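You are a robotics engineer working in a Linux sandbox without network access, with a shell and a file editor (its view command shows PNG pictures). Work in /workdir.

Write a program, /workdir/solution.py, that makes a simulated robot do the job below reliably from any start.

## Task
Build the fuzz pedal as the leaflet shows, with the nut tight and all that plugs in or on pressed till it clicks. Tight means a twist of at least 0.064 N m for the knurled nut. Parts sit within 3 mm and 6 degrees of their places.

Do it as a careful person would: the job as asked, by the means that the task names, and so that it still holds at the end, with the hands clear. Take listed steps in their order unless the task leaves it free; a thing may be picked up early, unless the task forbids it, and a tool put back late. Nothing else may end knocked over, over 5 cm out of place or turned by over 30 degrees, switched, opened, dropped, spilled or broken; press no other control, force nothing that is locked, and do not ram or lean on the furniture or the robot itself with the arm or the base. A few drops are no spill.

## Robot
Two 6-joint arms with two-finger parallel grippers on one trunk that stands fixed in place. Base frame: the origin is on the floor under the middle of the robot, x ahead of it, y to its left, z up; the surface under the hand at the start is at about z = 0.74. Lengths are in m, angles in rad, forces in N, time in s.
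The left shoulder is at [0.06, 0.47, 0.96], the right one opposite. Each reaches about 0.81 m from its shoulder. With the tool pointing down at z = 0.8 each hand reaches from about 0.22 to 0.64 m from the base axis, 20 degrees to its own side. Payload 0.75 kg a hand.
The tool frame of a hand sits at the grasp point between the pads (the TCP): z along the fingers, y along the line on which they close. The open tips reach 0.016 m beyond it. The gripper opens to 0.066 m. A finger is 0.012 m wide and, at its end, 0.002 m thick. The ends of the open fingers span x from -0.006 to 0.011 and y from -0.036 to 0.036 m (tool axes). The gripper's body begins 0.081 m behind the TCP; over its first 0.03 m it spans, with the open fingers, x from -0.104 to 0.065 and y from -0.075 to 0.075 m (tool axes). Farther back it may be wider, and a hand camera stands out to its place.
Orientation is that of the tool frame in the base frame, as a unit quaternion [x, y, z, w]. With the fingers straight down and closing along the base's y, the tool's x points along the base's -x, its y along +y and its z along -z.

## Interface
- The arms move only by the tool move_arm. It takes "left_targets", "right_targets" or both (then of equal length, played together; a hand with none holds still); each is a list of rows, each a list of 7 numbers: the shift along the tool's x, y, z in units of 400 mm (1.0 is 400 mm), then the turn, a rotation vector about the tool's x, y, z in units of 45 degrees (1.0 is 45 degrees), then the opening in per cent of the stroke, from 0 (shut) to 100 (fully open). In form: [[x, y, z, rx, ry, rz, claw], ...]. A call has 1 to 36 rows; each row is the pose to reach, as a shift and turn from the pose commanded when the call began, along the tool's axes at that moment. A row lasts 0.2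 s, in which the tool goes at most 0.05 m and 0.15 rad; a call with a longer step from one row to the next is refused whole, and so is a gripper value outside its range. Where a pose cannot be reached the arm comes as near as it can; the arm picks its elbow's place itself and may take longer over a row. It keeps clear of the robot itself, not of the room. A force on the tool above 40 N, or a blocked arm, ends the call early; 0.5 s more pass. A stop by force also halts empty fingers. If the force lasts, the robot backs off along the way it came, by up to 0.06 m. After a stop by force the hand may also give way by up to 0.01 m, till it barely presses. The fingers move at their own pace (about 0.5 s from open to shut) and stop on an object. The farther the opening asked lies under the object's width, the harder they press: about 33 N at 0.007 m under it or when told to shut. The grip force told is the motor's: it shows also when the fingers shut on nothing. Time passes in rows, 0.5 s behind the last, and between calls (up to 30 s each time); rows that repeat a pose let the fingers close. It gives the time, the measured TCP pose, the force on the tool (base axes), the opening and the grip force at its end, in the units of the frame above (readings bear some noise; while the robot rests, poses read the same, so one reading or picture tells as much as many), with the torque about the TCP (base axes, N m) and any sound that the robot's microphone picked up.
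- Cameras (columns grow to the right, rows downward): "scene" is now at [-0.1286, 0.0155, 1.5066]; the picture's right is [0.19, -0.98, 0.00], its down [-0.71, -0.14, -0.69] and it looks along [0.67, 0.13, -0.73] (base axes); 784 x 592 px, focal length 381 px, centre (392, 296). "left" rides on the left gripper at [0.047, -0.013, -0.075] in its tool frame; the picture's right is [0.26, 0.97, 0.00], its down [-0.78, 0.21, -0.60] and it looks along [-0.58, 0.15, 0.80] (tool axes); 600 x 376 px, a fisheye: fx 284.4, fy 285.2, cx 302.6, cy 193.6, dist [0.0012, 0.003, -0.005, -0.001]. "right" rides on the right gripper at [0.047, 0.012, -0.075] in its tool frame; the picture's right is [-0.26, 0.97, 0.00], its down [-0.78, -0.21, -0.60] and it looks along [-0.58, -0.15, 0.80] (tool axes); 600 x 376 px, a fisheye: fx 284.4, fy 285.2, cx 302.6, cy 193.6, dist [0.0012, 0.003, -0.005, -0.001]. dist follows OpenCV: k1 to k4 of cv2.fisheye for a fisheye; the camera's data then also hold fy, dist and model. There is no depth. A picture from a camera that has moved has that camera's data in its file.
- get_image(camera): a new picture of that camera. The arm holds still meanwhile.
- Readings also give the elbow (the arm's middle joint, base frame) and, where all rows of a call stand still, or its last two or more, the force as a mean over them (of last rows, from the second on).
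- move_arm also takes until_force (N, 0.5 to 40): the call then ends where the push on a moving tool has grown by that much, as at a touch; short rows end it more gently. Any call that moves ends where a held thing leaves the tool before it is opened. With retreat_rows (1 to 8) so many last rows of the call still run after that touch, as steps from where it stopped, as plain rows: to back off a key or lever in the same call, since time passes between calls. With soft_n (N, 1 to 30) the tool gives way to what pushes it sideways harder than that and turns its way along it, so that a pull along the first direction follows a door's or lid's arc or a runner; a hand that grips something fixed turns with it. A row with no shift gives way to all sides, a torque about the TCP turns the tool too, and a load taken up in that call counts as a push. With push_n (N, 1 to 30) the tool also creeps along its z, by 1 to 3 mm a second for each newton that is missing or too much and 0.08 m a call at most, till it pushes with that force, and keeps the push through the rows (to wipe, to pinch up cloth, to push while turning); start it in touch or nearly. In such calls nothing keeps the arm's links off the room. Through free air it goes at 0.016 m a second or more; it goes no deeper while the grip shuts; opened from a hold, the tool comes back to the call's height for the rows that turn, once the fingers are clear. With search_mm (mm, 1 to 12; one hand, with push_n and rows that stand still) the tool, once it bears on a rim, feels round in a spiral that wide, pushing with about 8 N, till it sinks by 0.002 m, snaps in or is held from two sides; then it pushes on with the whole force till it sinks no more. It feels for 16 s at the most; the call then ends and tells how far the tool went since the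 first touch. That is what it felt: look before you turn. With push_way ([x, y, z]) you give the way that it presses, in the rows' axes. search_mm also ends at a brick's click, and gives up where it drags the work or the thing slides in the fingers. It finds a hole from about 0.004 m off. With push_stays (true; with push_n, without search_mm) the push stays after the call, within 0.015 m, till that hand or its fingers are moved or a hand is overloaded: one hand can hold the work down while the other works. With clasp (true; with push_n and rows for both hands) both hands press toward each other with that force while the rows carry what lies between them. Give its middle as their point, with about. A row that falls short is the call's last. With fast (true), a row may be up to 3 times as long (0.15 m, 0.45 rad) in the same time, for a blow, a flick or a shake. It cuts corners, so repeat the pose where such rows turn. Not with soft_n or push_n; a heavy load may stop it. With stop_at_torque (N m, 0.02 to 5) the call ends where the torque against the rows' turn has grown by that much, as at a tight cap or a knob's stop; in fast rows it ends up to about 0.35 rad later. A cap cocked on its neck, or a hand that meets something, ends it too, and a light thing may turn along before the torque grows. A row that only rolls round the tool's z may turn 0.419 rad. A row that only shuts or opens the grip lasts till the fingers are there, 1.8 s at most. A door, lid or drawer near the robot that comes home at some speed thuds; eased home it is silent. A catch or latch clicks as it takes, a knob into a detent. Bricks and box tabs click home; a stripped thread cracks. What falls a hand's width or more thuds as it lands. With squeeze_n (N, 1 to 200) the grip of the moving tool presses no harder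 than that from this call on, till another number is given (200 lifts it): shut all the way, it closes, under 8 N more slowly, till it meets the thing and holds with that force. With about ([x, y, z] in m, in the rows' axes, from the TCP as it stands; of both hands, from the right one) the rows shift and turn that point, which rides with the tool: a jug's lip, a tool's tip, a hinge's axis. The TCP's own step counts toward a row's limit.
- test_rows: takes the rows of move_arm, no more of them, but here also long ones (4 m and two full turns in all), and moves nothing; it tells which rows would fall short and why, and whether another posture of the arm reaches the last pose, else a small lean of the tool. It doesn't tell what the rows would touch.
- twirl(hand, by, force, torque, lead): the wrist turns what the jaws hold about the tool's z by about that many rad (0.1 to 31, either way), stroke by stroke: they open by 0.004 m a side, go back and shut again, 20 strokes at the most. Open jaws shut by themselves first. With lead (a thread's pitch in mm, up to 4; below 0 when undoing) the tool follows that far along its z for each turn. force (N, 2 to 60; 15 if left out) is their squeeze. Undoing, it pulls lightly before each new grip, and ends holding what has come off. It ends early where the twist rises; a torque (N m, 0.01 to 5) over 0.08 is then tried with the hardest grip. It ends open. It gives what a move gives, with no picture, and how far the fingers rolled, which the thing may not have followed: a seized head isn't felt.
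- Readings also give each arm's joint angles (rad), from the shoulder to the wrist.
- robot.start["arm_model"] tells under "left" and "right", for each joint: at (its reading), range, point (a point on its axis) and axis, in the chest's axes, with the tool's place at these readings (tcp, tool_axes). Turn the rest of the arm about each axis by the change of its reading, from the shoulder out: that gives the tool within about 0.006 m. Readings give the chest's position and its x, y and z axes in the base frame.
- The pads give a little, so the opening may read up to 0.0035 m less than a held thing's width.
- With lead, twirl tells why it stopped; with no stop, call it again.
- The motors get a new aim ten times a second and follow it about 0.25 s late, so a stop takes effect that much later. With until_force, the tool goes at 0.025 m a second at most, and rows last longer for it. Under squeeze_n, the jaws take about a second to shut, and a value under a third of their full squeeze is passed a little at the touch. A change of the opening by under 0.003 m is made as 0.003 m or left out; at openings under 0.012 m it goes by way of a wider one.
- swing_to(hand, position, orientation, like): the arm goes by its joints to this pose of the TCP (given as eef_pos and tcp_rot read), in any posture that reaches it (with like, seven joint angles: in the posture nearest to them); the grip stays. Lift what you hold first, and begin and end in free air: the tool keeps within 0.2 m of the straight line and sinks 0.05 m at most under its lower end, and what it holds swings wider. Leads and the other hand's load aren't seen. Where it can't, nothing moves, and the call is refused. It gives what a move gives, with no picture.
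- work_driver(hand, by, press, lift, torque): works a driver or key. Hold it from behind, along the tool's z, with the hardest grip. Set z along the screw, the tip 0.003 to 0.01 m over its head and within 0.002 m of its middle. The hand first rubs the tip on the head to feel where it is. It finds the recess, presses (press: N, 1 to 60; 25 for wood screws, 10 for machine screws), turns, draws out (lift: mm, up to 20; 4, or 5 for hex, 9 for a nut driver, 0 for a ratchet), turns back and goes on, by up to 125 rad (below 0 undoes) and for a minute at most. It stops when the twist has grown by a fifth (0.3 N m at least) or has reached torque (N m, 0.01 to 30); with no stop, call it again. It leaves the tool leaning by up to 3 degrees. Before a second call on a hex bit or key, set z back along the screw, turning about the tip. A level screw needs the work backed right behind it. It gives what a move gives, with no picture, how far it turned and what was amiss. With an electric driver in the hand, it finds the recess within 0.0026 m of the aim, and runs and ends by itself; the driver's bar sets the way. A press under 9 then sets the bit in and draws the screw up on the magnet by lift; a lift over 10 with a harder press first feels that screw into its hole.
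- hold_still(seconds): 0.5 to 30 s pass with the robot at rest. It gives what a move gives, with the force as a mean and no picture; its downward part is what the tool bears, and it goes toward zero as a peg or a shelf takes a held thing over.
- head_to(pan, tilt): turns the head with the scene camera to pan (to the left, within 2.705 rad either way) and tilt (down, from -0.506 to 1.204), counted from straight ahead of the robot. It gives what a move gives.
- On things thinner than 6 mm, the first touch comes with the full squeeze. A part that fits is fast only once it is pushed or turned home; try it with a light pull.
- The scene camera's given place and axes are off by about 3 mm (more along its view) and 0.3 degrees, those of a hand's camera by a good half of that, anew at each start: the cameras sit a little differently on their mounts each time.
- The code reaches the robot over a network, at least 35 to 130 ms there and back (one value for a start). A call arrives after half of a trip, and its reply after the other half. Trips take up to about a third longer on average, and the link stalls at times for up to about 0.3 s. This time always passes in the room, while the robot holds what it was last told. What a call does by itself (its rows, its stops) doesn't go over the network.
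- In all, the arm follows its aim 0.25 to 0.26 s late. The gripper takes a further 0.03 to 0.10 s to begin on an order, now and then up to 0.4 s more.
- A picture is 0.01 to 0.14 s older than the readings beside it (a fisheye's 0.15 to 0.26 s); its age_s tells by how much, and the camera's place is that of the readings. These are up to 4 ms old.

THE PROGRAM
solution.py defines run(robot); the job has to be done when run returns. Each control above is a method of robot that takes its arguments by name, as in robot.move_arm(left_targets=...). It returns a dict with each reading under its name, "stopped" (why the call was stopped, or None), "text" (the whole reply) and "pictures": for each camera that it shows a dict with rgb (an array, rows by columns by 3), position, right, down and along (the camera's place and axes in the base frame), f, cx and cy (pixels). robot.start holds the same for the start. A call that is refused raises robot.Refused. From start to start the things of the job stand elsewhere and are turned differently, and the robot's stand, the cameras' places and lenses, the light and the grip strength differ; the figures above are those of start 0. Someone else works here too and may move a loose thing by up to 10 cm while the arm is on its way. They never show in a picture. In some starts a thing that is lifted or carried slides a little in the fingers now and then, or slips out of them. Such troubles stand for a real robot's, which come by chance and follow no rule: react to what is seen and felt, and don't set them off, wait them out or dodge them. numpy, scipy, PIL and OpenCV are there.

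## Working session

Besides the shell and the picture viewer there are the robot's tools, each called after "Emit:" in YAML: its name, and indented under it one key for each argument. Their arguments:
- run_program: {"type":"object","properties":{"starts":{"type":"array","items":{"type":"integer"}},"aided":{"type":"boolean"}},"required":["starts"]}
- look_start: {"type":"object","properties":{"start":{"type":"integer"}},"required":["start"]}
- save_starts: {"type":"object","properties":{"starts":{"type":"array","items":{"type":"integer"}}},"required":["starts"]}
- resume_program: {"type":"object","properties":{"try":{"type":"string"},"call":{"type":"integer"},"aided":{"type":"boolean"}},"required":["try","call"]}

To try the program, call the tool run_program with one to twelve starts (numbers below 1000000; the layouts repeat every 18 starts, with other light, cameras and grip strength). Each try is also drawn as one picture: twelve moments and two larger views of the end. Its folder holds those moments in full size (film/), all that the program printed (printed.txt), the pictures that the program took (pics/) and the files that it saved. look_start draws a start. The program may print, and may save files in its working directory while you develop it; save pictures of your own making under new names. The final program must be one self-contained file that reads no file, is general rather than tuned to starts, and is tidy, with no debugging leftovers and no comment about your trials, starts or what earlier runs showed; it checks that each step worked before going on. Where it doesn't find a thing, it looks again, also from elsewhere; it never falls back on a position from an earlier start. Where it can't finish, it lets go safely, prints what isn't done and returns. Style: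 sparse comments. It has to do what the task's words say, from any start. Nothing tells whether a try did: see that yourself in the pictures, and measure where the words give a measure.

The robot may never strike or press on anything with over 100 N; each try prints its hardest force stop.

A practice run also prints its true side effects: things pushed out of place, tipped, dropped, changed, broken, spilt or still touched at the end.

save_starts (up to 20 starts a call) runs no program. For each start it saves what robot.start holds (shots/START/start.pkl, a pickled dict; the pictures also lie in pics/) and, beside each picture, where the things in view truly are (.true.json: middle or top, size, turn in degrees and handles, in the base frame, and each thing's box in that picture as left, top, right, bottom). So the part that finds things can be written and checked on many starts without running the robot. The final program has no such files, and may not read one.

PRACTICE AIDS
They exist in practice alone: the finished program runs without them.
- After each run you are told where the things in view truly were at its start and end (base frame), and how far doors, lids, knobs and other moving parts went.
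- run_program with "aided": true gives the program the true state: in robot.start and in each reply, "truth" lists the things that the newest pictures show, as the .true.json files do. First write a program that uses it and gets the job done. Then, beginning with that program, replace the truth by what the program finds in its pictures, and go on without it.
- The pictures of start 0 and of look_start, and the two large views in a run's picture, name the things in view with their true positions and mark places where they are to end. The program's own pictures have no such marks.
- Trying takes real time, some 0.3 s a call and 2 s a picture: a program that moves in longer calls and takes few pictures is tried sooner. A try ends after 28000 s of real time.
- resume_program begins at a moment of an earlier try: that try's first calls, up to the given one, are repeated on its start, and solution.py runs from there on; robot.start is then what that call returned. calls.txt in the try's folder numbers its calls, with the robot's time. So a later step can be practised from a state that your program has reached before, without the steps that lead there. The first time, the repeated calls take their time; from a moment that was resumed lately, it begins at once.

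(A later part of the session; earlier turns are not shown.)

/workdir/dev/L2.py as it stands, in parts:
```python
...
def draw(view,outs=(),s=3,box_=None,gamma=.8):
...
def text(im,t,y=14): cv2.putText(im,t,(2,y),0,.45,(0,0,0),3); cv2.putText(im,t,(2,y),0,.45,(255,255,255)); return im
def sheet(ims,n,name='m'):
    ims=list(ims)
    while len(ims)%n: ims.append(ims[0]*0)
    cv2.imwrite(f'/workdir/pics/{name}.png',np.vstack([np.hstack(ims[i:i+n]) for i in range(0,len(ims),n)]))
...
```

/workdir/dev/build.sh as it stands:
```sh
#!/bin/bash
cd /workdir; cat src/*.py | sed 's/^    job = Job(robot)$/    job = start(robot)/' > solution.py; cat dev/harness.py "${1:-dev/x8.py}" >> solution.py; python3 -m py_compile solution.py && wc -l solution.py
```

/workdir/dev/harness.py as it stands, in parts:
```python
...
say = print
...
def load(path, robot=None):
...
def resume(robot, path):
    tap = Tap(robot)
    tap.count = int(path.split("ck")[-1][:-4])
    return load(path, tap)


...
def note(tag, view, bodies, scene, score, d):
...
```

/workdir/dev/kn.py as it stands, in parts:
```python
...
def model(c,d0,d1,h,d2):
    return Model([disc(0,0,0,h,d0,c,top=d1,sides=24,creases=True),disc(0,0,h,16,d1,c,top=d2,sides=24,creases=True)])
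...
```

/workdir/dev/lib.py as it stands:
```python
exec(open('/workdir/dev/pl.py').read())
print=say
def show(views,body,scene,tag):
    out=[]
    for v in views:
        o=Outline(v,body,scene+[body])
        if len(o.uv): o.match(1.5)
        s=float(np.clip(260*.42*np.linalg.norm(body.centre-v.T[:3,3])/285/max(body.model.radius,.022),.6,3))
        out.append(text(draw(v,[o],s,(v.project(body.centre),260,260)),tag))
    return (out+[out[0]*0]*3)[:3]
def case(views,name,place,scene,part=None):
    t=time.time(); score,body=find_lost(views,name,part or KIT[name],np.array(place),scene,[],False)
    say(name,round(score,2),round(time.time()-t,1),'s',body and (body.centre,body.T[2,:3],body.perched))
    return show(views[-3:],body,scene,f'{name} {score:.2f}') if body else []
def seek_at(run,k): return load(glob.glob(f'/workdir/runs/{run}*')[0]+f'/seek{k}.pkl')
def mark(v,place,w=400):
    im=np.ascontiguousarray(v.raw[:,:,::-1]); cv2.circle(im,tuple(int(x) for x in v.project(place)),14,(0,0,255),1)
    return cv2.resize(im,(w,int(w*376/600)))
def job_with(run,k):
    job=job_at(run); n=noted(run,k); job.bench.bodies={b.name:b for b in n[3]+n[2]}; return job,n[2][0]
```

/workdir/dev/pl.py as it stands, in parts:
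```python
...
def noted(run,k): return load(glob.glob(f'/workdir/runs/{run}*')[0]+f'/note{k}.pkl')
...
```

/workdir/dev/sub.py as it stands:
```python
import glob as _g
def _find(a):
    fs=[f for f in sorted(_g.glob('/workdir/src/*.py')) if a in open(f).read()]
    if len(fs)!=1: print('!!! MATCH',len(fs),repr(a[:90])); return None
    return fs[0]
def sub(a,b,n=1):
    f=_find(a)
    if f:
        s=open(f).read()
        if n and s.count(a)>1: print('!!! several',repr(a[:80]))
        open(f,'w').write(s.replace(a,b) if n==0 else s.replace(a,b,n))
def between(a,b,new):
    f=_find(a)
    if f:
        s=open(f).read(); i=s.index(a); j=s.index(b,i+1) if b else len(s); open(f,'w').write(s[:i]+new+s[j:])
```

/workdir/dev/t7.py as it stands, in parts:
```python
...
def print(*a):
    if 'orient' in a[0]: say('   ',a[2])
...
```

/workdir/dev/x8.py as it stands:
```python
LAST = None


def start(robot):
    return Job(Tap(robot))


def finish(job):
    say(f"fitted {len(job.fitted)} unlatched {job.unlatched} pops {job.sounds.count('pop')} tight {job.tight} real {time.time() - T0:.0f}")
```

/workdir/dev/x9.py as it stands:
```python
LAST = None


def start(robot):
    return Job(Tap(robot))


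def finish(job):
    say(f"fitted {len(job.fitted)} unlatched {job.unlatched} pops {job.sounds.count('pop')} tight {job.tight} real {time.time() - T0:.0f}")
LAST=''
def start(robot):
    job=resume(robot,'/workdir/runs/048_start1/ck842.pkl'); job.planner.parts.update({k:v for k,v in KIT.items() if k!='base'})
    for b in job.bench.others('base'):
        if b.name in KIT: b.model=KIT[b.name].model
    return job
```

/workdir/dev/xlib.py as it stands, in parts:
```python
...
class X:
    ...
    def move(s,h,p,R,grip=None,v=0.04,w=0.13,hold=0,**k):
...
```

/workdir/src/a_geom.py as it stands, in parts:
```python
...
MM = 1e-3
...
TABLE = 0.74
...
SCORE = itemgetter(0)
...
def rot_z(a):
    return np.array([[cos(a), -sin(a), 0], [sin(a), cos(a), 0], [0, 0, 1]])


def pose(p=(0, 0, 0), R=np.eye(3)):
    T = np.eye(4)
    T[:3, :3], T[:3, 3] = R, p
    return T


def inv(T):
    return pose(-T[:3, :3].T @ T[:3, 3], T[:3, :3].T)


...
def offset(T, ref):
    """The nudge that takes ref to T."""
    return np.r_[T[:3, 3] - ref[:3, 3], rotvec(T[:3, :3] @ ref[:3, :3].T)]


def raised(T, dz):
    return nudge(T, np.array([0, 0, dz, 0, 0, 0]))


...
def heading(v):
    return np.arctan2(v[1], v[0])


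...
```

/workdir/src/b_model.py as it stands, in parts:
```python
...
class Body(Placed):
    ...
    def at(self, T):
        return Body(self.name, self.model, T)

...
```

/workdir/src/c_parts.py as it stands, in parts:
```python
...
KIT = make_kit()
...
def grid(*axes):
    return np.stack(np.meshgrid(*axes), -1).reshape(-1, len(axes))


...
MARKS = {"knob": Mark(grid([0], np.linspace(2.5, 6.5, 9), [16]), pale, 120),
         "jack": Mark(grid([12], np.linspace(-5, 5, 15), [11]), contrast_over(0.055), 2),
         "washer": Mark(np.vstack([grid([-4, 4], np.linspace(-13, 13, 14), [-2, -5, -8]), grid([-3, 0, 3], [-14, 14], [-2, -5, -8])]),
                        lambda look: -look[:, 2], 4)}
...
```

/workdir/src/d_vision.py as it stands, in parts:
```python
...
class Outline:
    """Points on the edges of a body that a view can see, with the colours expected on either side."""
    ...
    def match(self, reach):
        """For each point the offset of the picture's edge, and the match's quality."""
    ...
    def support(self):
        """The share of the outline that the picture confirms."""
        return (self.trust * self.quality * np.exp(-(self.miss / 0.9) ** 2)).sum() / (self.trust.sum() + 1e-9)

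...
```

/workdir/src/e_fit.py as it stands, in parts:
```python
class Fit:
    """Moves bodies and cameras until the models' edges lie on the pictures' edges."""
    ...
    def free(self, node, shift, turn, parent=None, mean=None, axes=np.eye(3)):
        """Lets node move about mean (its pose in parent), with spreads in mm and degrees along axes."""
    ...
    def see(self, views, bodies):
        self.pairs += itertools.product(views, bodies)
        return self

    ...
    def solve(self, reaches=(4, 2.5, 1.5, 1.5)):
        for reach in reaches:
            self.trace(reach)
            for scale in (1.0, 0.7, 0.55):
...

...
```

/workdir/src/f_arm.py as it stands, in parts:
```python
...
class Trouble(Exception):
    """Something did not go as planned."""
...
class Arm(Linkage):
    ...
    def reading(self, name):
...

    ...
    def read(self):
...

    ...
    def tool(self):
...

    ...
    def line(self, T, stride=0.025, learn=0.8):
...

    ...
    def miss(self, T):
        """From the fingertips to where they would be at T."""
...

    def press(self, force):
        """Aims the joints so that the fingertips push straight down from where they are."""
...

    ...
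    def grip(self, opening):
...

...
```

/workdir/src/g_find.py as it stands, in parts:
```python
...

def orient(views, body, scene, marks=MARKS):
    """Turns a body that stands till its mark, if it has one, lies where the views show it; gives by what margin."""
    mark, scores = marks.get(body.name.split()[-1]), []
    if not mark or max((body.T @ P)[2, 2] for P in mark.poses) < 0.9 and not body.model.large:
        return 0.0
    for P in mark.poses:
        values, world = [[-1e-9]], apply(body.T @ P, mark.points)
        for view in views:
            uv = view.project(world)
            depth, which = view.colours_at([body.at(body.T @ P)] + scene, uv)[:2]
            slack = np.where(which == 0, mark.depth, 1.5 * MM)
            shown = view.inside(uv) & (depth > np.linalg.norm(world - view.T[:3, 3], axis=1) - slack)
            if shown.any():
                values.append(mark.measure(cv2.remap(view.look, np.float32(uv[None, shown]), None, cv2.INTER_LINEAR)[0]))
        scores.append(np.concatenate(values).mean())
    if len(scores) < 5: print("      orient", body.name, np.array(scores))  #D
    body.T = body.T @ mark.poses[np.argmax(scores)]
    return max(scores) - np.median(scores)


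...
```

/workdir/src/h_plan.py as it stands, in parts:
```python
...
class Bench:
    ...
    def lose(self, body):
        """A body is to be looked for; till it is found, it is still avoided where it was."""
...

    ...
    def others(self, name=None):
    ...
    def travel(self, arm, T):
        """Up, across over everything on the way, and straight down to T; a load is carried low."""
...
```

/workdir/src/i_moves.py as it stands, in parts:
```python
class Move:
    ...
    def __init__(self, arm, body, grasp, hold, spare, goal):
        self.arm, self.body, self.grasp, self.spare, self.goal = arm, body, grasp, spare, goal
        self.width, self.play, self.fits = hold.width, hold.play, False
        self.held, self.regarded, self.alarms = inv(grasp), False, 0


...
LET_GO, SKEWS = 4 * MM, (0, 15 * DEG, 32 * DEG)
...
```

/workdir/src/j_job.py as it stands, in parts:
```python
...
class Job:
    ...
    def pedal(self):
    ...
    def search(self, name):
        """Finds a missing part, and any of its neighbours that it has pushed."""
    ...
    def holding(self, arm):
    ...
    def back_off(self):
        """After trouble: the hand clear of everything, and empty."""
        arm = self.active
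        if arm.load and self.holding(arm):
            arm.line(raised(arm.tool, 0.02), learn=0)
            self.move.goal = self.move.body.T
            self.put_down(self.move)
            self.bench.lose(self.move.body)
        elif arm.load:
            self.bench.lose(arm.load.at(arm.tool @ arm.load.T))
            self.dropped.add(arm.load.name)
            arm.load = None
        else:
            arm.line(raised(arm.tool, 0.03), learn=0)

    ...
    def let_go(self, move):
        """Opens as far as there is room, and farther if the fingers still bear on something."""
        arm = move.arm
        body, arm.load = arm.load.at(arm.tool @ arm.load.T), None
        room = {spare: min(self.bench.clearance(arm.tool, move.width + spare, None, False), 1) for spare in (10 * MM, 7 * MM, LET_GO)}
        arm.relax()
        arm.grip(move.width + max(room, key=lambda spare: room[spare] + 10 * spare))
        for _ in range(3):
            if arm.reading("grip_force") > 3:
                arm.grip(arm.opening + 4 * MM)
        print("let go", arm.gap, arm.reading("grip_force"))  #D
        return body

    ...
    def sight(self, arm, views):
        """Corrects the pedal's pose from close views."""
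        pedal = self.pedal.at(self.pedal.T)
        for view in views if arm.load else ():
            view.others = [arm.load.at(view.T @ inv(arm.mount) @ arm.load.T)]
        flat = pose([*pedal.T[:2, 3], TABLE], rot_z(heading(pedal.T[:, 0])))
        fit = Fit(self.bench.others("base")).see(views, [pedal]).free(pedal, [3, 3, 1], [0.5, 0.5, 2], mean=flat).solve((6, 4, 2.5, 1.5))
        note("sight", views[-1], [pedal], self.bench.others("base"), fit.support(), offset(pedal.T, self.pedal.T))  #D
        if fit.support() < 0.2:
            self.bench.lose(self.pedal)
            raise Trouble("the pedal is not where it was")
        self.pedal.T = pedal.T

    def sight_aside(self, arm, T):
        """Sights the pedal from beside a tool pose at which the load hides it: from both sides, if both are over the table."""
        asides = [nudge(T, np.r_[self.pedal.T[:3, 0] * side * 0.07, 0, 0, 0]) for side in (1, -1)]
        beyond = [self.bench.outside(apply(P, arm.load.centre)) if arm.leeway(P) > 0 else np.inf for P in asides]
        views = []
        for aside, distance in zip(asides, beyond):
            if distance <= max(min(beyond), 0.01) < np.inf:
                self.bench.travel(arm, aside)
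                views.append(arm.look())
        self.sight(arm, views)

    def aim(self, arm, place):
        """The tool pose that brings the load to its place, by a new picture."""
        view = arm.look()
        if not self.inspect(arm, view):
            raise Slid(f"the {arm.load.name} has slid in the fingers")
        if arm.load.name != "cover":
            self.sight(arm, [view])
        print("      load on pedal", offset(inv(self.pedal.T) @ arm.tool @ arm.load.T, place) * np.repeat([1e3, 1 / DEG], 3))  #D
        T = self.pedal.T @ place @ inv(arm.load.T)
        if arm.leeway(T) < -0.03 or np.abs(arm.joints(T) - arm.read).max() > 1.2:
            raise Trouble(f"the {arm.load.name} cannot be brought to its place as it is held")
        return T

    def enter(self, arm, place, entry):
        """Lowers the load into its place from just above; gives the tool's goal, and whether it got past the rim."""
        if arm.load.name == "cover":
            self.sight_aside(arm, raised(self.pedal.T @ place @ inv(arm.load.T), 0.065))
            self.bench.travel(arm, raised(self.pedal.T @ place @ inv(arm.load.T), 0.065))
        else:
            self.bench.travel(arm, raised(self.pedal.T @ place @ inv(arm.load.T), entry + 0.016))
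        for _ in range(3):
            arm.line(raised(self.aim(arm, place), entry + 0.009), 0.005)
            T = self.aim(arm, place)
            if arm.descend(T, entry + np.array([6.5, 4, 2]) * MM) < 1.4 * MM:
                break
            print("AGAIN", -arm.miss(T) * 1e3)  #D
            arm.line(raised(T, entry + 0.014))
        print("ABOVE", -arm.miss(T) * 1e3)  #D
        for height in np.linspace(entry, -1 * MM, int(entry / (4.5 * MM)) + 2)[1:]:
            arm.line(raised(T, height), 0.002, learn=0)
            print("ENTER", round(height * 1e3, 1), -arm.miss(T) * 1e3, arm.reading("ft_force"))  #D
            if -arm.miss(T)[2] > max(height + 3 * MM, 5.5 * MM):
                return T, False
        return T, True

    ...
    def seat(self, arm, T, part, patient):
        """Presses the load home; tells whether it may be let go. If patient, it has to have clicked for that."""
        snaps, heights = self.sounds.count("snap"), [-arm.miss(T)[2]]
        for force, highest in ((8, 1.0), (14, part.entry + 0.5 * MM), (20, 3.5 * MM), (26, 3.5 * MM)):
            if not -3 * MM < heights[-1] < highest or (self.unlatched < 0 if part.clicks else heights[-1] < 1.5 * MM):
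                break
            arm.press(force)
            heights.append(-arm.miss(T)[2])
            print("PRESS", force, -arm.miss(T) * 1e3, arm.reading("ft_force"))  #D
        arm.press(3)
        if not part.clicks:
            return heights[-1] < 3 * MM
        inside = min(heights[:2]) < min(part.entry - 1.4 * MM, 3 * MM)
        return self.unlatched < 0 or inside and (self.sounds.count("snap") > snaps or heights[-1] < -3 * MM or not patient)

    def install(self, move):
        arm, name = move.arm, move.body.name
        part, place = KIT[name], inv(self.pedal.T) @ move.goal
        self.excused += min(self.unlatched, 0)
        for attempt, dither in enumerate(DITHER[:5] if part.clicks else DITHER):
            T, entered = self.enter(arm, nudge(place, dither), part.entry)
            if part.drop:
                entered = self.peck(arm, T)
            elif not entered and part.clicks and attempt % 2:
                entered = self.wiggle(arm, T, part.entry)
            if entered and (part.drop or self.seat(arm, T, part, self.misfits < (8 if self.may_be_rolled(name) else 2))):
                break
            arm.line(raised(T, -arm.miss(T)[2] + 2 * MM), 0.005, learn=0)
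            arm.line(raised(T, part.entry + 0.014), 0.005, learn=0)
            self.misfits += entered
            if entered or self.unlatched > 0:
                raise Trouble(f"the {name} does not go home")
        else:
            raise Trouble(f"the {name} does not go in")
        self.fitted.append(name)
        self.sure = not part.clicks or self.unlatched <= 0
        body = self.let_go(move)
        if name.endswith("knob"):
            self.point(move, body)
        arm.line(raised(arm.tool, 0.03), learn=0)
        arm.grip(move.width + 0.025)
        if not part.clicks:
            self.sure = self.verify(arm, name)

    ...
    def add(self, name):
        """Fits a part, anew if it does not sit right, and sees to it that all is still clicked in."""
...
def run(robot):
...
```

View /workdir/pics/m.png

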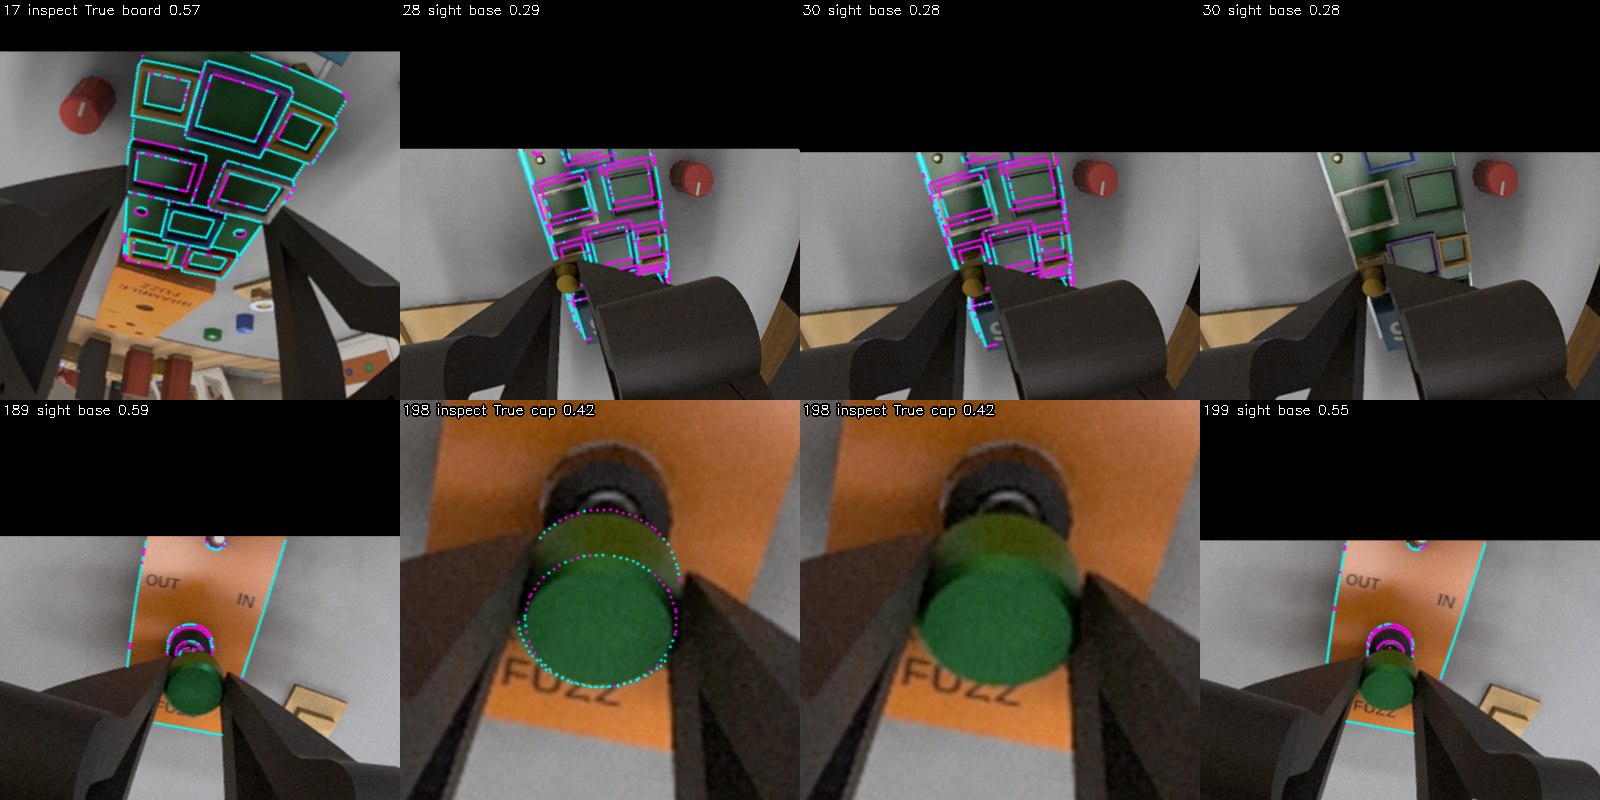

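```bash
cd /workdir; cat > dev/t9.py <<'EOF'
import glob,re,sys,numpy as np
S=[]
for d in sorted(glob.glob('/workdir/runs/05[3489]*')):
    L=open(d+'/log.txt').read()
    s=[float(x) for x in re.findall(r'sight base score (\S+)',L)]
    S+=s
    low=[x for x in s if x<0.42]
    if len(low)>1 and 'start82' not in d: print(d[-11:],len(s),low[:14])
print(np.histogram(S,np.arange(0.2,0.9,0.05))[0])
for d in sorted(glob.glob('/workdir/runs/05[49]*')):
    L=open(d+'/log.txt').read()
    if '===== cap' not in L: continue
    t=L.split('===== cap')[1].split('=====')[0]; out=[]
    for l in t.split('\n'):
        f=re.findall(r'-?\d+\.?\d*',l)
        if l.startswith('ENTER'): out.append(f'e{float(f[3]):.1f}')
        if l.startswith('FEEL'): out.append(f'F{float(f[3]):.1f}')
        if l.startswith('PRESS'): out.append(f'{f[0]}:{float(f[3]):.1f}')
        if l.startswith('PUSH'): out.append(f'!{f[0]}:{float(f[3]):.1f}')
        if 'heard' in l: out.append(l.split('heard:')[1].strip()[:12])
    print(d[-7:],' '.join(out))
EOF
python3 dev/t9.py
```

```text
053_start28 55 [0.39, 0.28]
054_start40 65 [0.35, 0.29, 0.32, 0.34]
054_start44 253 [0.37, 0.36, 0.4, 0.36, 0.34, 0.34, 0.34, 0.34, 0.32, 0.33, 0.34]
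054_start47 114 [0.39, 0.26, 0.41, 0.25]
058_start62 50 [0.25, 0.4]
058_start70 39 [0.34, 0.29, 0.31, 0.27]
059_start73 53 [0.25, 0.25, 0.27]
059_start79 67 [0.35, 0.32, 0.35]
059_start81 63 [0.26, 0.27]
[  0  89  28  11  21 118 401 758 725 326 118  85  16]
start38 e2.9 e2.6 8:1.4 snap 14:0.7
start40 e7.2 e5.5 e2.3 8:1.0 snap 14:-1.4
start41 pop e5.1 e3.5 8:2.8 snap, snap 14:-4.4
start42 e3.3 e1.5 8:1.3 snap 14:0.3
start43 e6.3 e6.5 pop F3.6 8:3.2 snap, snap 14:1.8
start45 e5.5 e4.7 e1.8 8:1.0 14:0.2 snap 20:-4.1
start46 e5.7 e5.1 e4.4 8:1.2 snap 14:-0.8
start47 e3.1 e2.2 8:2.1 snap 14:1.0
start72 e0.7 pop e0.9 8:0.4 snap, snap 14:-0.9
start73 e3.4 e3.2 8:0.3 snap 14:-1.0
start74 e6.5 e2.3 e1.3 8:0.9 snap 14:-0.1
start75 e4.2 e1.1 8:1.1 snap 14:0.3
start76 e5.8 e6.1 pop F3.5 8:2.9 snap 14:1.1 20:-5.1 !8:0.7 snap !14:-0.6
start77 e2.7 e-0.1 pop 8:-0.4 snap, snap 14:-1.1
start78 e6.1 e7.5 pop | stoppe F2.8 8:2.3 14:1.4 snap 20:-4.4 !8:0.1 snap !14:-0.5
start79 e3.5 pop e2.7 8:2.3 snap, snap 14:1.4
start80 e5.2 e2.0 8:1.8 14:0.7 20:-3.8 !8:0.5 snap !14:-0.5
start81 e4.6 e1.5 8:1.4 snap 14:0.0
start83 e7.4 e6.4 F3.5 8:3.0 14:2.9 20:1.9 pop 26:-10.9
```

```bash
cd /workdir; export OMP_NUM_THREADS=1; cat > dev/p1.py <<'EOF'
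exec(open('/workdir/dev/sub.py').read())
between('''        pedal = self.pedal.at(self.pedal.T)
        for view in views if arm.load''','''    def sight_aside''','''        for view in views if arm.load else ():
            view.others = [arm.load.at(view.T @ inv(arm.mount) @ arm.load.T)]
        score, T = fit_pedal(views, self.pedal, self.bench.others("base"))
        note("sight", views[-1], [self.pedal.at(T)], self.bench.others("base"), score, offset(T, self.pedal.T))  #D
        if score < 0.2:
            self.bench.lose(self.pedal)
            raise Trouble("the pedal is not where it was")
        self.pedal.T = T

''')
sub('''def orient(views, body, scene, marks=MARKS):''','''def fit_pedal(views, pedal, scene):
    """The score and pose of the pedal in close views. Its many parallel edges can trap a fit, so a poor one is begun anew round about."""
    def trial(shift):
        body = pedal.at(pedal.T @ pose([*shift, 0]))
        flat = pose([*body.T[:2, 3], TABLE], rot_z(heading(body.T[:, 0])))
        return Fit(scene).see(views, [body]).free(body, [3, 3, 1], [0.5, 0.5, 2], mean=flat).solve((6, 4, 2.5, 1.5)).support(), body.T

    first = trial([0, 0])
    if first[0] > 0.48:
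        return first
    best = max((trial(shift * MM) for shift in grid([-3, 0, 3], [-7, -3.5, 0, 3.5, 7])), key=SCORE)
    return best if best[0] > first[0] + 0.04 else first


def orient(views, body, scene, marks=MARKS):''')
between('''        snaps, heights = self.sounds.count("snap")''','''    def install(self''','''        snaps, heights = self.sounds.count("snap"), [-arm.miss(T)[2]]
        presses = (8, 1.0), (14, part.entry + 0.5 * MM), (20, 3.5 * MM), (26, 3.5 * MM)
        for force, highest in presses[:3] if part.holds[0].axis is None else presses:
            if not -3 * MM < heights[-1] < highest or (self.unlatched < 0 if part.clicks else heights[-1] < 1.5 * MM):
                break
            arm.press(force)
            heights.append(-arm.miss(T)[2])
            print("PRESS", force, -arm.miss(T) * 1e3, arm.reading("ft_force"))  #D
        arm.press(3)
        if not part.clicks:
            return heights[-1] < 3 * MM
        inside, slid = min(heights[:2]) < min(part.entry - 1.4 * MM, 4 * MM), heights[-1] < -3 * MM
        return self.unlatched < 0 or slid or inside and (self.sounds.count("snap") > snaps or not patient)

''')
EOF
python3 dev/p1.py; cat > dev/t10.py <<'EOF'
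exec(open('/workdir/dev/lib.py').read())
import re
for d in sorted(glob.glob('/workdir/runs/05[3489]*')):
    L=open(d+'/log.txt').read(); run=d.split('/')[-1]
    ks=[int(k) for k,s in re.findall(r'note (\d+) sight base score (\S+)',L) if float(s)<0.45][:4]
    out=[]
    for k in ks:
        tag,view,bodies,scene,score=noted(run,k); p=bodies[0]
        if not hasattr(p.model,'large'): p.model.large=True
        t=time.time(); s,T=fit_pedal([view],p,scene); out.append(f'{k}:{score:.2f}>{s:.2f} {(inv(p.T)@T)[:2,3]*1e3}')
    if out: say(run[1:3],run[-2:],' | '.join(out))
EOF
python3 dev/t10.py
```

```text
53 22 15:0.39>0.56 [ 0.18 -0.56]
53 28 15:0.39>0.39 [0.15 0.12] | 17:0.28>0.30 [0.08 0.07]
53 29 21:0.43>0.48 [-0.51 -0.03]
53 30 15:0.31>0.34 [0.31 0.72]
53 31 21:0.32>0.34 [-0.02  0.  ]
53 32 30:0.44>0.56 [-0.67  0.39]
53 33 20:0.44>0.55 [-0.69  3.92]
53 35 64:0.31>0.59 [-2.64 -0.02]
54 38 30:0.44>0.44 [-0.01  0.  ] | 66:0.44>0.44 [-0.01  0.  ] | 86:0.44>0.44 [-0.01  0.03] | 88:0.44>0.44 [ 0.01 -0.01]
54 40 22:0.35>0.35 [-0.01 -0.04] | 24:0.29>0.27 [-0.02  0.04] | 26:0.32>0.32 [ 0. -0.] | 28:0.34>0.34 [-0.04 -0.  ]
54 43 127:0.36>0.49 [-0.45 -0.51]
54 44 369:0.37>0.56 [ 0.07 -9.05] | 373:0.36>0.57 [ 0.02 -9.16] | 375:0.40>0.57 [-0.08 -9.25] | 379:0.42>0.58 [ 0.12 -9.08]
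54 47 27:0.39>0.46 [-1.19  4.56] | 29:0.44>0.54 [-0.43  0.11] | 31:0.26>0.35 [-2.84  0.57] | 33:0.41>0.42 [-0.45  0.14]
58 60 43:0.40>0.38 [ 0.54 -0.42] | 181:0.43>0.49 [-0.12  0.76]
58 62 29:0.25>0.63 [-2.58  2.15] | 31:0.40>0.61 [-0.45  0.9 ]
58 63 25:0.39>0.38 [ 0.1  -0.14]
58 69 30:0.44>0.57 [0.2  4.02] | 32:0.30>0.57 [-0.53  3.5 ]
58 70 15:0.34>0.38 [-0.  0.] | 19:0.29>0.28 [ 0.01 -0.  ] | 25:0.31>0.36 [ 1.31 -0.69] | 37:0.27>0.48 [ 0.28 -2.95]
58 71 22:0.40>0.69 [-1.71  0.05]
59 73 59:0.25>0.57 [-4.1  -0.04] | 61:0.25>0.54 [-3.72 -0.03] | 68:0.27>0.56 [-2.6 -0. ]
59 76 38:0.28>0.56 [ 0.76 -2.66]
59 79 17:0.35>0.47 [0.65 0.67] | 27:0.32>0.37 [-0.97  7.32] | 31:0.35>0.48 [-0.73  6.34]
59 81 15:0.26>0.46 [-1.32  1.15] | 23:0.43>0.54 [-0.47  3.52] | 25:0.27>0.61 [-0.32  4.15]
59 82 28:0.29>0.63 [-0.2  -4.87] | 30:0.28>0.64 [-0.1  -4.94] | 37:0.30>0.65 [-0.12 -4.95] | 39:0.27>0.65 [-0.11 -4.82]
```

```bash
cd /workdir; export OMP_NUM_THREADS=1; cat > dev/t11.py <<'EOF'
exec(open('/workdir/dev/lib.py').read())
ims=[]
for c in sys.argv[1:]:
    run,k=c.split(':'); tag,view,bodies,scene,score=noted(run,k); p=bodies[0]; p.model.large=True
    s,T=fit_pedal([view],p,scene); b=p.at(T); o=Outline(view,b,scene+[b]); o.match(1.5)
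    ims.append(text(draw(view,[o],1.6,(np.array([300,150]),530,440)),f'{c} {score:.2f}>{s:.2f}'))
sheet(ims,3)
EOF
python3 dev/t11.py 059_start79:27 059_start79:31 054_start40:24 058_start70:19 054_start47:31 053_start28:17
```

```text
(no output)
```

View /workdir/pics/m.png

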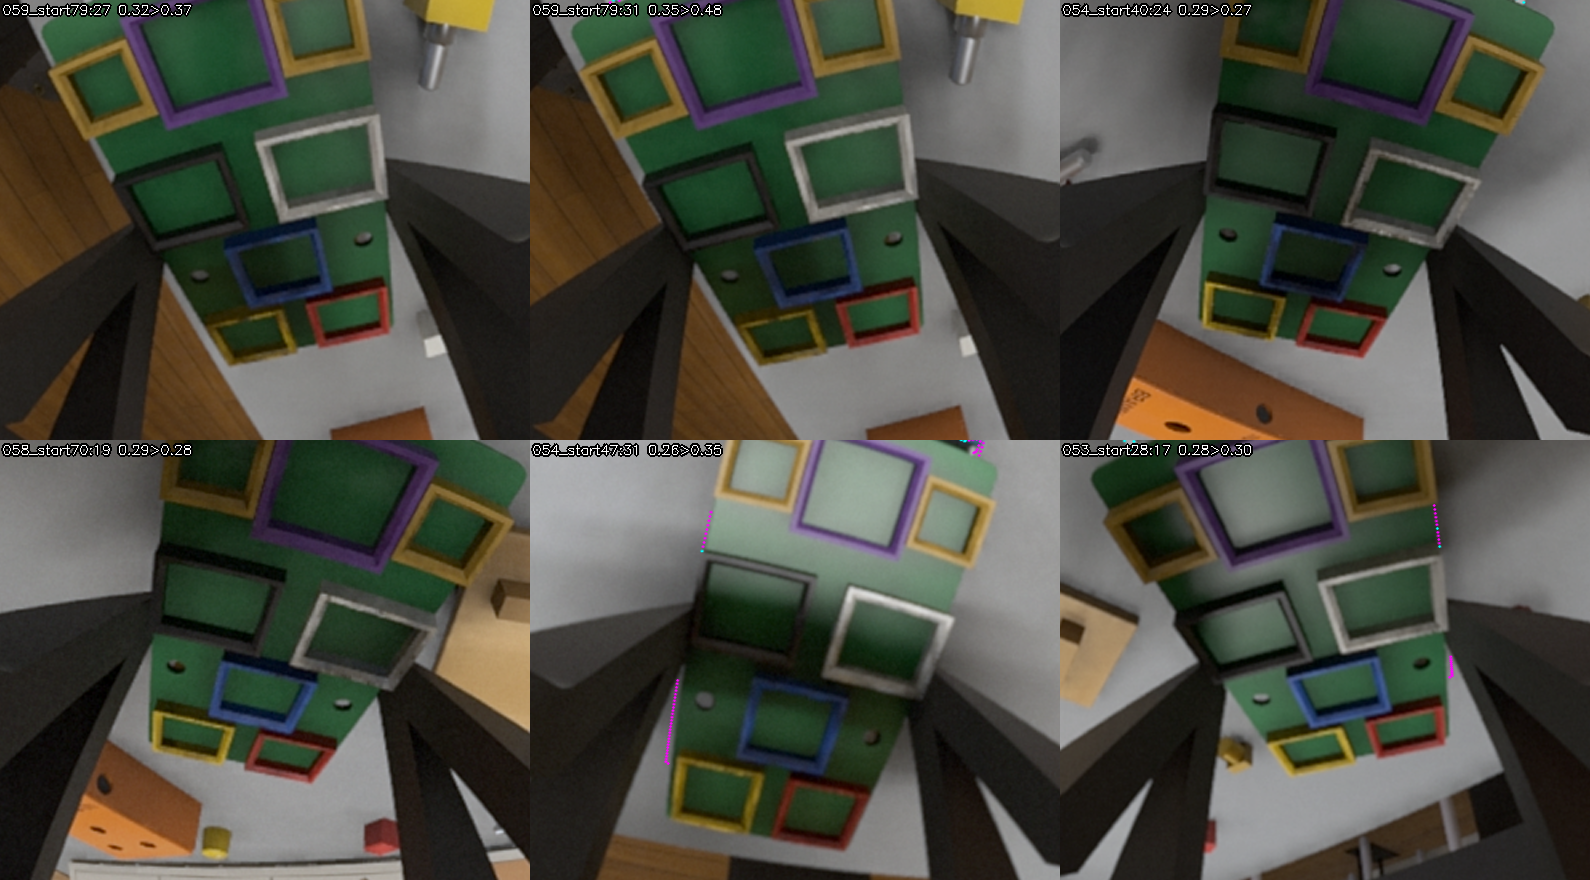

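```bash
cd /workdir; export OMP_NUM_THREADS=1; cat > dev/t11.py <<'EOF'
exec(open('/workdir/dev/lib.py').read())
import re
for run in ('059_start79','059_start81','054_start40','059_start83'):
    L=open(f'/workdir/runs/{run}/log.txt').read(); out=[]
    for sec in L.split('===== ')[1:]:
        o=[]
        for k,s in re.findall(r'note (\d+) sight base score (\S+)',sec)[:4]:
            tag,view,bodies,scene,score=noted(run,int(k)); p=bodies[0]
            o.append(f'{Outline(view,p,scene+[p]).trust.sum():.0f}/{float(s):.2f}')
        out.append(sec.split('\n')[0][:7]+' '+' '.join(o))
    say(run,' | '.join(out))
EOF
python3 dev/t11.py
```

```text
059_start79 battery 335/0.65 386/0.63 | board 16/0.57 21/0.35 8/0.47 15/0.50 | transis 776/0.58 791/0.57 | transis 817/0.61 814/0.58 816/0.59 833/0.56 | black j 1521/0.58 1534/0.58 | white j 1399/0.56 1427/0.57 | blue po 568/0.63 650/0.63 | yellow  566/0.60 562/0.61 | red pot 564/0.58 566/0.59 572/0.55 566/0.59 | switch 937/0.58 844/0.53 | cover 226/0.70 | washer 158/0.67 162/0.75 196/0.73 | nut 238/0.71 238/0.68 223/0.72 379/0.46 | cap 261/0.65 273/0.66 | blue kn 289/0.54 310/0.51 298/0.52 307/0.53 | yellow  214/0.67 216/0.67 213/0.68 215/0.67 | red kno 283/0.66 288/0.66 277/0.64 282/0.64
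059_start81 battery 380/0.80 362/0.79 | board 59/0.26 41/0.51 33/0.55 75/0.49 | transis 843/0.58 863/0.58 | transis 869/0.61 899/0.59 937/0.61 901/0.58 | black j 899/0.54 980/0.57 | white j 821/0.51 780/0.51 | blue po 677/0.61 677/0.61 | yellow  585/0.53 567/0.48 | red pot 593/0.55 596/0.55 | switch 1044/0.54 1086/0.51 | cover 231/0.60 | washer 179/0.75 176/0.76 175/0.75 177/0.75 | nut 227/0.64 223/0.62 253/0.63 254/0.61 | cap 283/0.59 275/0.58 | blue kn 322/0.59 347/0.59 | yellow  559/0.56 523/0.56 | red kno 517/0.58 523/0.56 500/0.58 523/0.57
054_start40 battery 411/0.76 392/0.77 | board 22/0.71 9/0.52 4/0.35 6/0.29 | transis 1514/0.55 1541/0.59 | transis 893/0.58 808/0.62 847/0.61 900/0.56 | black j 916/0.60 946/0.59 | white j 1369/0.57 1403/0.58 1400/0.60 1428/0.59 | blue po 694/0.60 691/0.62 669/0.59 698/0.62 | yellow  587/0.57 588/0.58 | red pot 586/0.61 595/0.61 590/0.62 606/0.60 | switch 1010/0.56 1089/0.53 | cover 425/0.66 426/0.63 435/0.65 | washer 183/0.67 190/0.72 191/0.74 | nut 222/0.64 210/0.67 229/0.66 378/0.59 | cap 289/0.57 262/0.53 253/0.56 257/0.57 | blue kn 344/0.58 330/0.61 | yellow  332/0.62 332/0.61 | red kno 288/0.62 298/0.62 288/0.64 293/0.62
059_start83 battery 364/0.71 374/0.71 | board 7/0.49 43/0.62 | transis 843/0.58 789/0.59 788/0.58 812/0.57 | transis 806/0.59 809/0.59 840/0.59 834/0.58 | black j 1516/0.58 1565/0.59 1536/0.59 1546/0.58 | white j 955/0.58 875/0.55 | blue po 606/0.55 638/0.52 | yellow  581/0.56 593/0.57 | red pot 532/0.54 536/0.55 535/0.56 532/0.55 | switch 1049/0.57 1066/0.57 | cover 286/0.57 | washer 231/0.71 229/0.68 231/0.69 241/0.72 | nut 207/0.61 207/0.59 209/0.65 204/0.67 | cap 234/0.59 231/0.58 239/0.59 233/0.58
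```

```bash
cd /workdir; export OMP_NUM_THREADS=1; cat > dev/p1.py <<'EOF'
exec(open('/workdir/dev/sub.py').read())
sub('''        if arm.load.name != "cover":
            self.sight(arm, [view])''','''        if not arm.load.model.large:
            self.sight(arm, [view])''')
between('''        if arm.load.name == "cover":
            self.sight_aside''','''        for _ in range(3):
            arm.line(raised(self.aim''','''        def above():
            return raised(self.pedal.T @ place @ inv(arm.load.T), 0.065 if arm.load.name == "cover" else entry + 0.016)

        if arm.load.model.large:
            self.sight_aside(arm, above())
        self.bench.travel(arm, above())
''')
sub('''        if arm.load and self.holding(arm):
            arm.line(raised(arm.tool, 0.02), learn=0)
''','''        if arm.load and self.holding(arm) and self.move.returns < 2:
            self.move.returns += 1
            arm.line(raised(arm.tool, 0.02), learn=0)
''')
sub('''            arm.load = None
        else:''','''            arm.load = None
            arm.grip(arm.gap + LET_GO)
        else:''')
sub('''self.held, self.regarded, self.alarms = inv(grasp), False, 0''','''self.held, self.regarded, self.alarms, self.returns = inv(grasp), False, 0, 0''')
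EOF
python3 dev/p1.py; awk '/===== nut/{f=1} /===== cap/{f=0} f' runs/059_start76/log.txt | grep -vE "sight|inspect|unmoved|load on" | cut -c1-260 | tail -42
```

```text
straddle [1.4  1.02 1.09]
take right nut miss [1.2  0.38 1.18] tilt 7
gap 0.0198 0.0206 24.2 miss [1.2  0.38 1.18]
   slid? 0.21 0.24 [ 0.65  0.05 -1.13  0.58  1.01  1.13]
   slid? 0.24 0.28 [ 0.64  0.09 -0.91  0.05  1.17  1.04]
ABOVE [ 0.05  1.1  11.88]
ENTER 6.0 [-0.48 -0.99  5.37] [0.6 1.  1.9]
ENTER 2.5 [0.62 0.31 2.29] [ 0.1 -1.2  1.2]
ENTER -1.0 [-0.5  -0.73 -1.85] [-0.8 -0.1  1.1]
let go 0.0309 0.1
  note 172 check nut score 0.53 d [0.56 0.05 6.13] [-0.1  -0.   -0.11]
== checkpoint 693 nut on t=1124.1 real=1061
  note 174 check nut score 0.24 d [-0.41  0.57  4.78] [-0.21 -0.07  0.32]
NUT 0.0 4.8 gap 0.0198 [1.23 1.07 1.82]
   [704 move_arm] heard: pop
   twists [0.07 0.04 0.04 0.04] [-0.32  2.15  1.13] 0.0198
  note 176 check nut score 0.45 d [0.   0.57 5.82] [0.09 0.48 0.49]
NUT 0.75 5.8 gap 0.0195 [ 0.41 -0.   -0.43]
   twists [0.07 0.04 0.03 0.06] [-0.89  0.35 -2.5 ] 0.0192
  note 178 check nut score 0.41 d [-0.11  0.49  4.2 ] [ 0.73 -0.28  0.48]
NUT 1.5 4.2 gap 0.0198 [-1.39  0.38 -1.07]
   twists [ 0.06  0.08 -0.01  0.08] [ 0.29 -1.01 -3.45] 0.0198
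  note 180 check nut score 0.38 d [0.08 0.44 4.11] [-0.2  -0.58  1.05]
NUT 2.25 4.1 gap 0.0198 [-0.71  0.77 -0.27]
   twists [0.09 0.09 0.1  0.08] [ 0.14 -0.18 -2.37] 0.0192
  note 182 check nut score 0.45 d [-0.2   0.38  3.46] [ 0.32 -0.77  0.42]
NUT 3.0 3.5 gap 0.0198 [-0.14  0.41  0.14]
   twists [0.08 0.07 0.04 0.04] [ 0.79 -0.56 -1.55] 0.0198
  note 184 check nut score 0.43 d [-0.14  0.44  2.57] [ 0.26 -1.65  0.13]
NUT 3.75 2.6 gap 0.0198 [ 0.78 -0.89 -0.88]
   twists [0.03 0.06 0.06 0.08] [ 0.   -0.21 -3.11] 0.0192
  note 186 check nut score 0.41 d [-0.21  0.04  2.1 ] [ 0.13 -1.5  -0.94]
NUT 4.5 2.1 gap 0.0198 [-0.65 -0.42 -0.48]
   twists [0.09 0.06 0.07 0.09 0.05 0.05 0.06 0.04 0.02 0.06 0.06 0.04] [ 0.18 -1.24 -2.82] 0.0198
  note 188 check nut score 0.40 d [0.56 0.22 1.76] [ 0.54 -0.38 -0.52]
NUT 5.25 1.8 gap 0.0198 [ 0.13  0.45 -1.07]
   twists [ 0.05  0.09  0.04  0.03  0.04  0.04  0.07  0.05  0.09  0.04  0.08  0.07  0.04  0.08  0.03  0.04  0.01  0.03  0.08  0.04  0.04  0.02  0.06  0.02  0.07  0.06  0.08  0.08  0.06  0.08  0.06 -0.01  0.1
  0.07  0.05  0.13  0.12  0.14  0.14  0.14  0.16  0.18  0.15  0.16] [-0.57  1.35 -3.64] 0.0192
PUSH switch 8 [ 0.12 -0.19  0.31] [ 0.9  2.1 13. ]
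   [893 move_arm] heard: snap
PUSH switch 14 [-0.56 -0.47 -0.79] [ 2.1  3.2 17.9]
== checkpoint 895 nut t=1458.9 real=1290
```

```bash
cd /workdir; grep -n -E "checkpoint.*switch" runs/058_start63/log.txt; ls runs/058_start63/ck*; sed -n '/^6[0-9][0-9]/p' runs/058_start63/calls.txt | head -3 | cut -c1-200; python3 - <<'EOF'
import re
L=open('/workdir/runs/058_start63/calls.txt').read().split('\n')
ck=int(re.search(r'checkpoint (\d+) switch',open('/workdir/runs/058_start63/log.txt').read()).group(1))
for l in L[ck-2:ck+24]: print(l[:110])
EOF
```

```text
496:== checkpoint 609 switch t=1084.8 real=940
runs/058_start63/ck112.pkl
runs/058_start63/ck203.pkl
runs/058_start63/ck257.pkl
runs/058_start63/ck303.pkl
runs/058_start63/ck380.pkl
runs/058_start63/ck410.pkl
runs/058_start63/ck446.pkl
runs/058_start63/ck482.pkl
runs/058_start63/ck559.pkl
runs/058_start63/ck59.pkl
runs/058_start63/ck609.pkl
runs/058_start63/ck75.pkl
600 1072.3 s move_arm
601 1073.5 s move_arm
602 1075.3 s move_arm
608 1083.6 s move_arm
609 1084.8 s move_arm
610 1092.5 s move_arm
611 1092.5 s get_image
612 1093.8 s move_arm
613 1095.1 s move_arm
614 1096.3 s move_arm
615 1097.5 s move_arm
616 1097.6 s get_image
617 1100.3 s move_arm
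618 1101.7 s move_arm
619 1103.1 s move_arm
620 1109.0 s move_arm
621 1109.1 s get_image
622 1113.8 s move_arm
623 1113.8 s get_image
624 1122.7 s move_arm
625 1123.0 s get_image
626 1131.6 s move_arm
627 1131.7 s get_image
628 1137.7 s move_arm
629 1137.8 s get_image
630 1151.0 s move_arm
631 1151.1 s get_image
632 1152.4 s move_arm
633 1155.5 s move_arm
```

```bash
cd /workdir; (cat dev/x8.py; cat <<'EOT'
LAST='cover'
def start(robot):
    job=resume(robot,'/workdir/runs/058_start63/ck609.pkl'); job.planner.parts.update({k:v for k,v in KIT.items() if k!='base'})
    for b in job.bench.others('base'):
        if b.name in KIT: b.model=KIT[b.name].model
    for b in job.bench.others(): b.model.large=b.model.radius>0.04
    job.planner.parts['base'].model.large=True
    job.arms[0].readings.update(robot.start)
    for a in job.arms: a.aim,a.aim_known=a.read,False
    job.active=job.arms[1]
    job.bench.missing['cover']=job.active.tool[:3,3]; del job.bench.bodies['cover']; job.dropped.add('cover')
    return job
EOT
) > dev/x9.py; dev/build.sh dev/x9.py
```

```text
2655 solution.py
```

Emit:
resume_program:
  try: "058_start63"
  call: 619
  aided: true

```text
start 63: the program ran to its end; ended at 3564 s after 628 calls; force stops 0; side effects: none; picture: runs/060_start63/film.png
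truly, at the start (base frame, m): pedal base middle [0.439, -0.051, 0.75], turned -20.0 degrees; pedal cover middle [0.312, -0.186, 0.755], turned 13.0 degrees; switch washer middle [0.531, -0.216, 0.754], turned -108.0 degrees; circuit board middle [0.473, 0.121, 0.756], turned -108.0 degrees; pedal battery middle [0.513, 0.208, 0.748], turned -96.0 degrees; transistor middle [0.325, 0.168, 0.745], turned -15.0 degrees; transistor middle [0.323, 0.057, 0.745], turned -142.0 degrees; white jack socket middle [0.297, 0.269, 0.747], turned 59.0 degrees; black jack socket middle [0.478, 0.282, 0.747], turned 77.0 degrees; red potentiometer middle [0.58, -0.113, 0.748], turned 82.0 degrees; yellow potentiometer middle [0.391, 0.202, 0.748], turned 154.0 degrees; blue potentiometer middle [0.443, 0.357, 0.748], turned -85.0 degrees; foot switch middle [0.567, 0.066, 0.748], turned -128.0 degrees; knurled nut middle [0.522, -0.05, 0.744], turned 97.0 degrees; red knob middle [0.399, -0.173, 0.748], turned 110.0 degrees; yellow knob middle [0.394, -0.243, 0.748], turned -1.0 degrees
truly, at the end (base frame, m): pedal base middle [0.373, -0.044, 0.75], turned 91.0 degrees; pedal cover middle [0.373, -0.045, 0.76], turned 92.0 degrees; switch washer middle [0.531, -0.216, 0.754], turned -108.0 degrees; white jack socket middle [0.367, -0.061, 0.764], turned 90.0 degrees; red potentiometer middle [0.319, -0.06, 0.773], turned -178.0 degrees; yellow potentiometer middle [0.318, -0.033, 0.773], turned 92.0 degrees; blue potentiometer middle [0.343, -0.045, 0.773], turned 92.0 degrees; foot switch middle [0.395, -0.044, 0.777], turned 92.0 degrees; knurled nut middle [0.522, -0.05, 0.744], turned 97.0 degrees; red knob middle [0.399, -0.174, 0.748], turned 110.0 degrees; yellow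 knob middle [0.394, -0.243, 0.748], turned -1.0 degrees; blue knob middle [0.53, -0.109, 0.748], turned -119.0 degrees; switch topper middle [0.453, -0.22, 0.746], turned -174.0 degrees; thumb nut middle [0.424, 0.652, 0.906], turned -90.0 degrees; black block middle [0.409, -0.413, 0.795], turned -90.0 degrees; red block middle [0.337, -0.485, 0.783], turned -86.0 degrees
fitted 11 unlatched 0 pops 0 tight False real 2447
```

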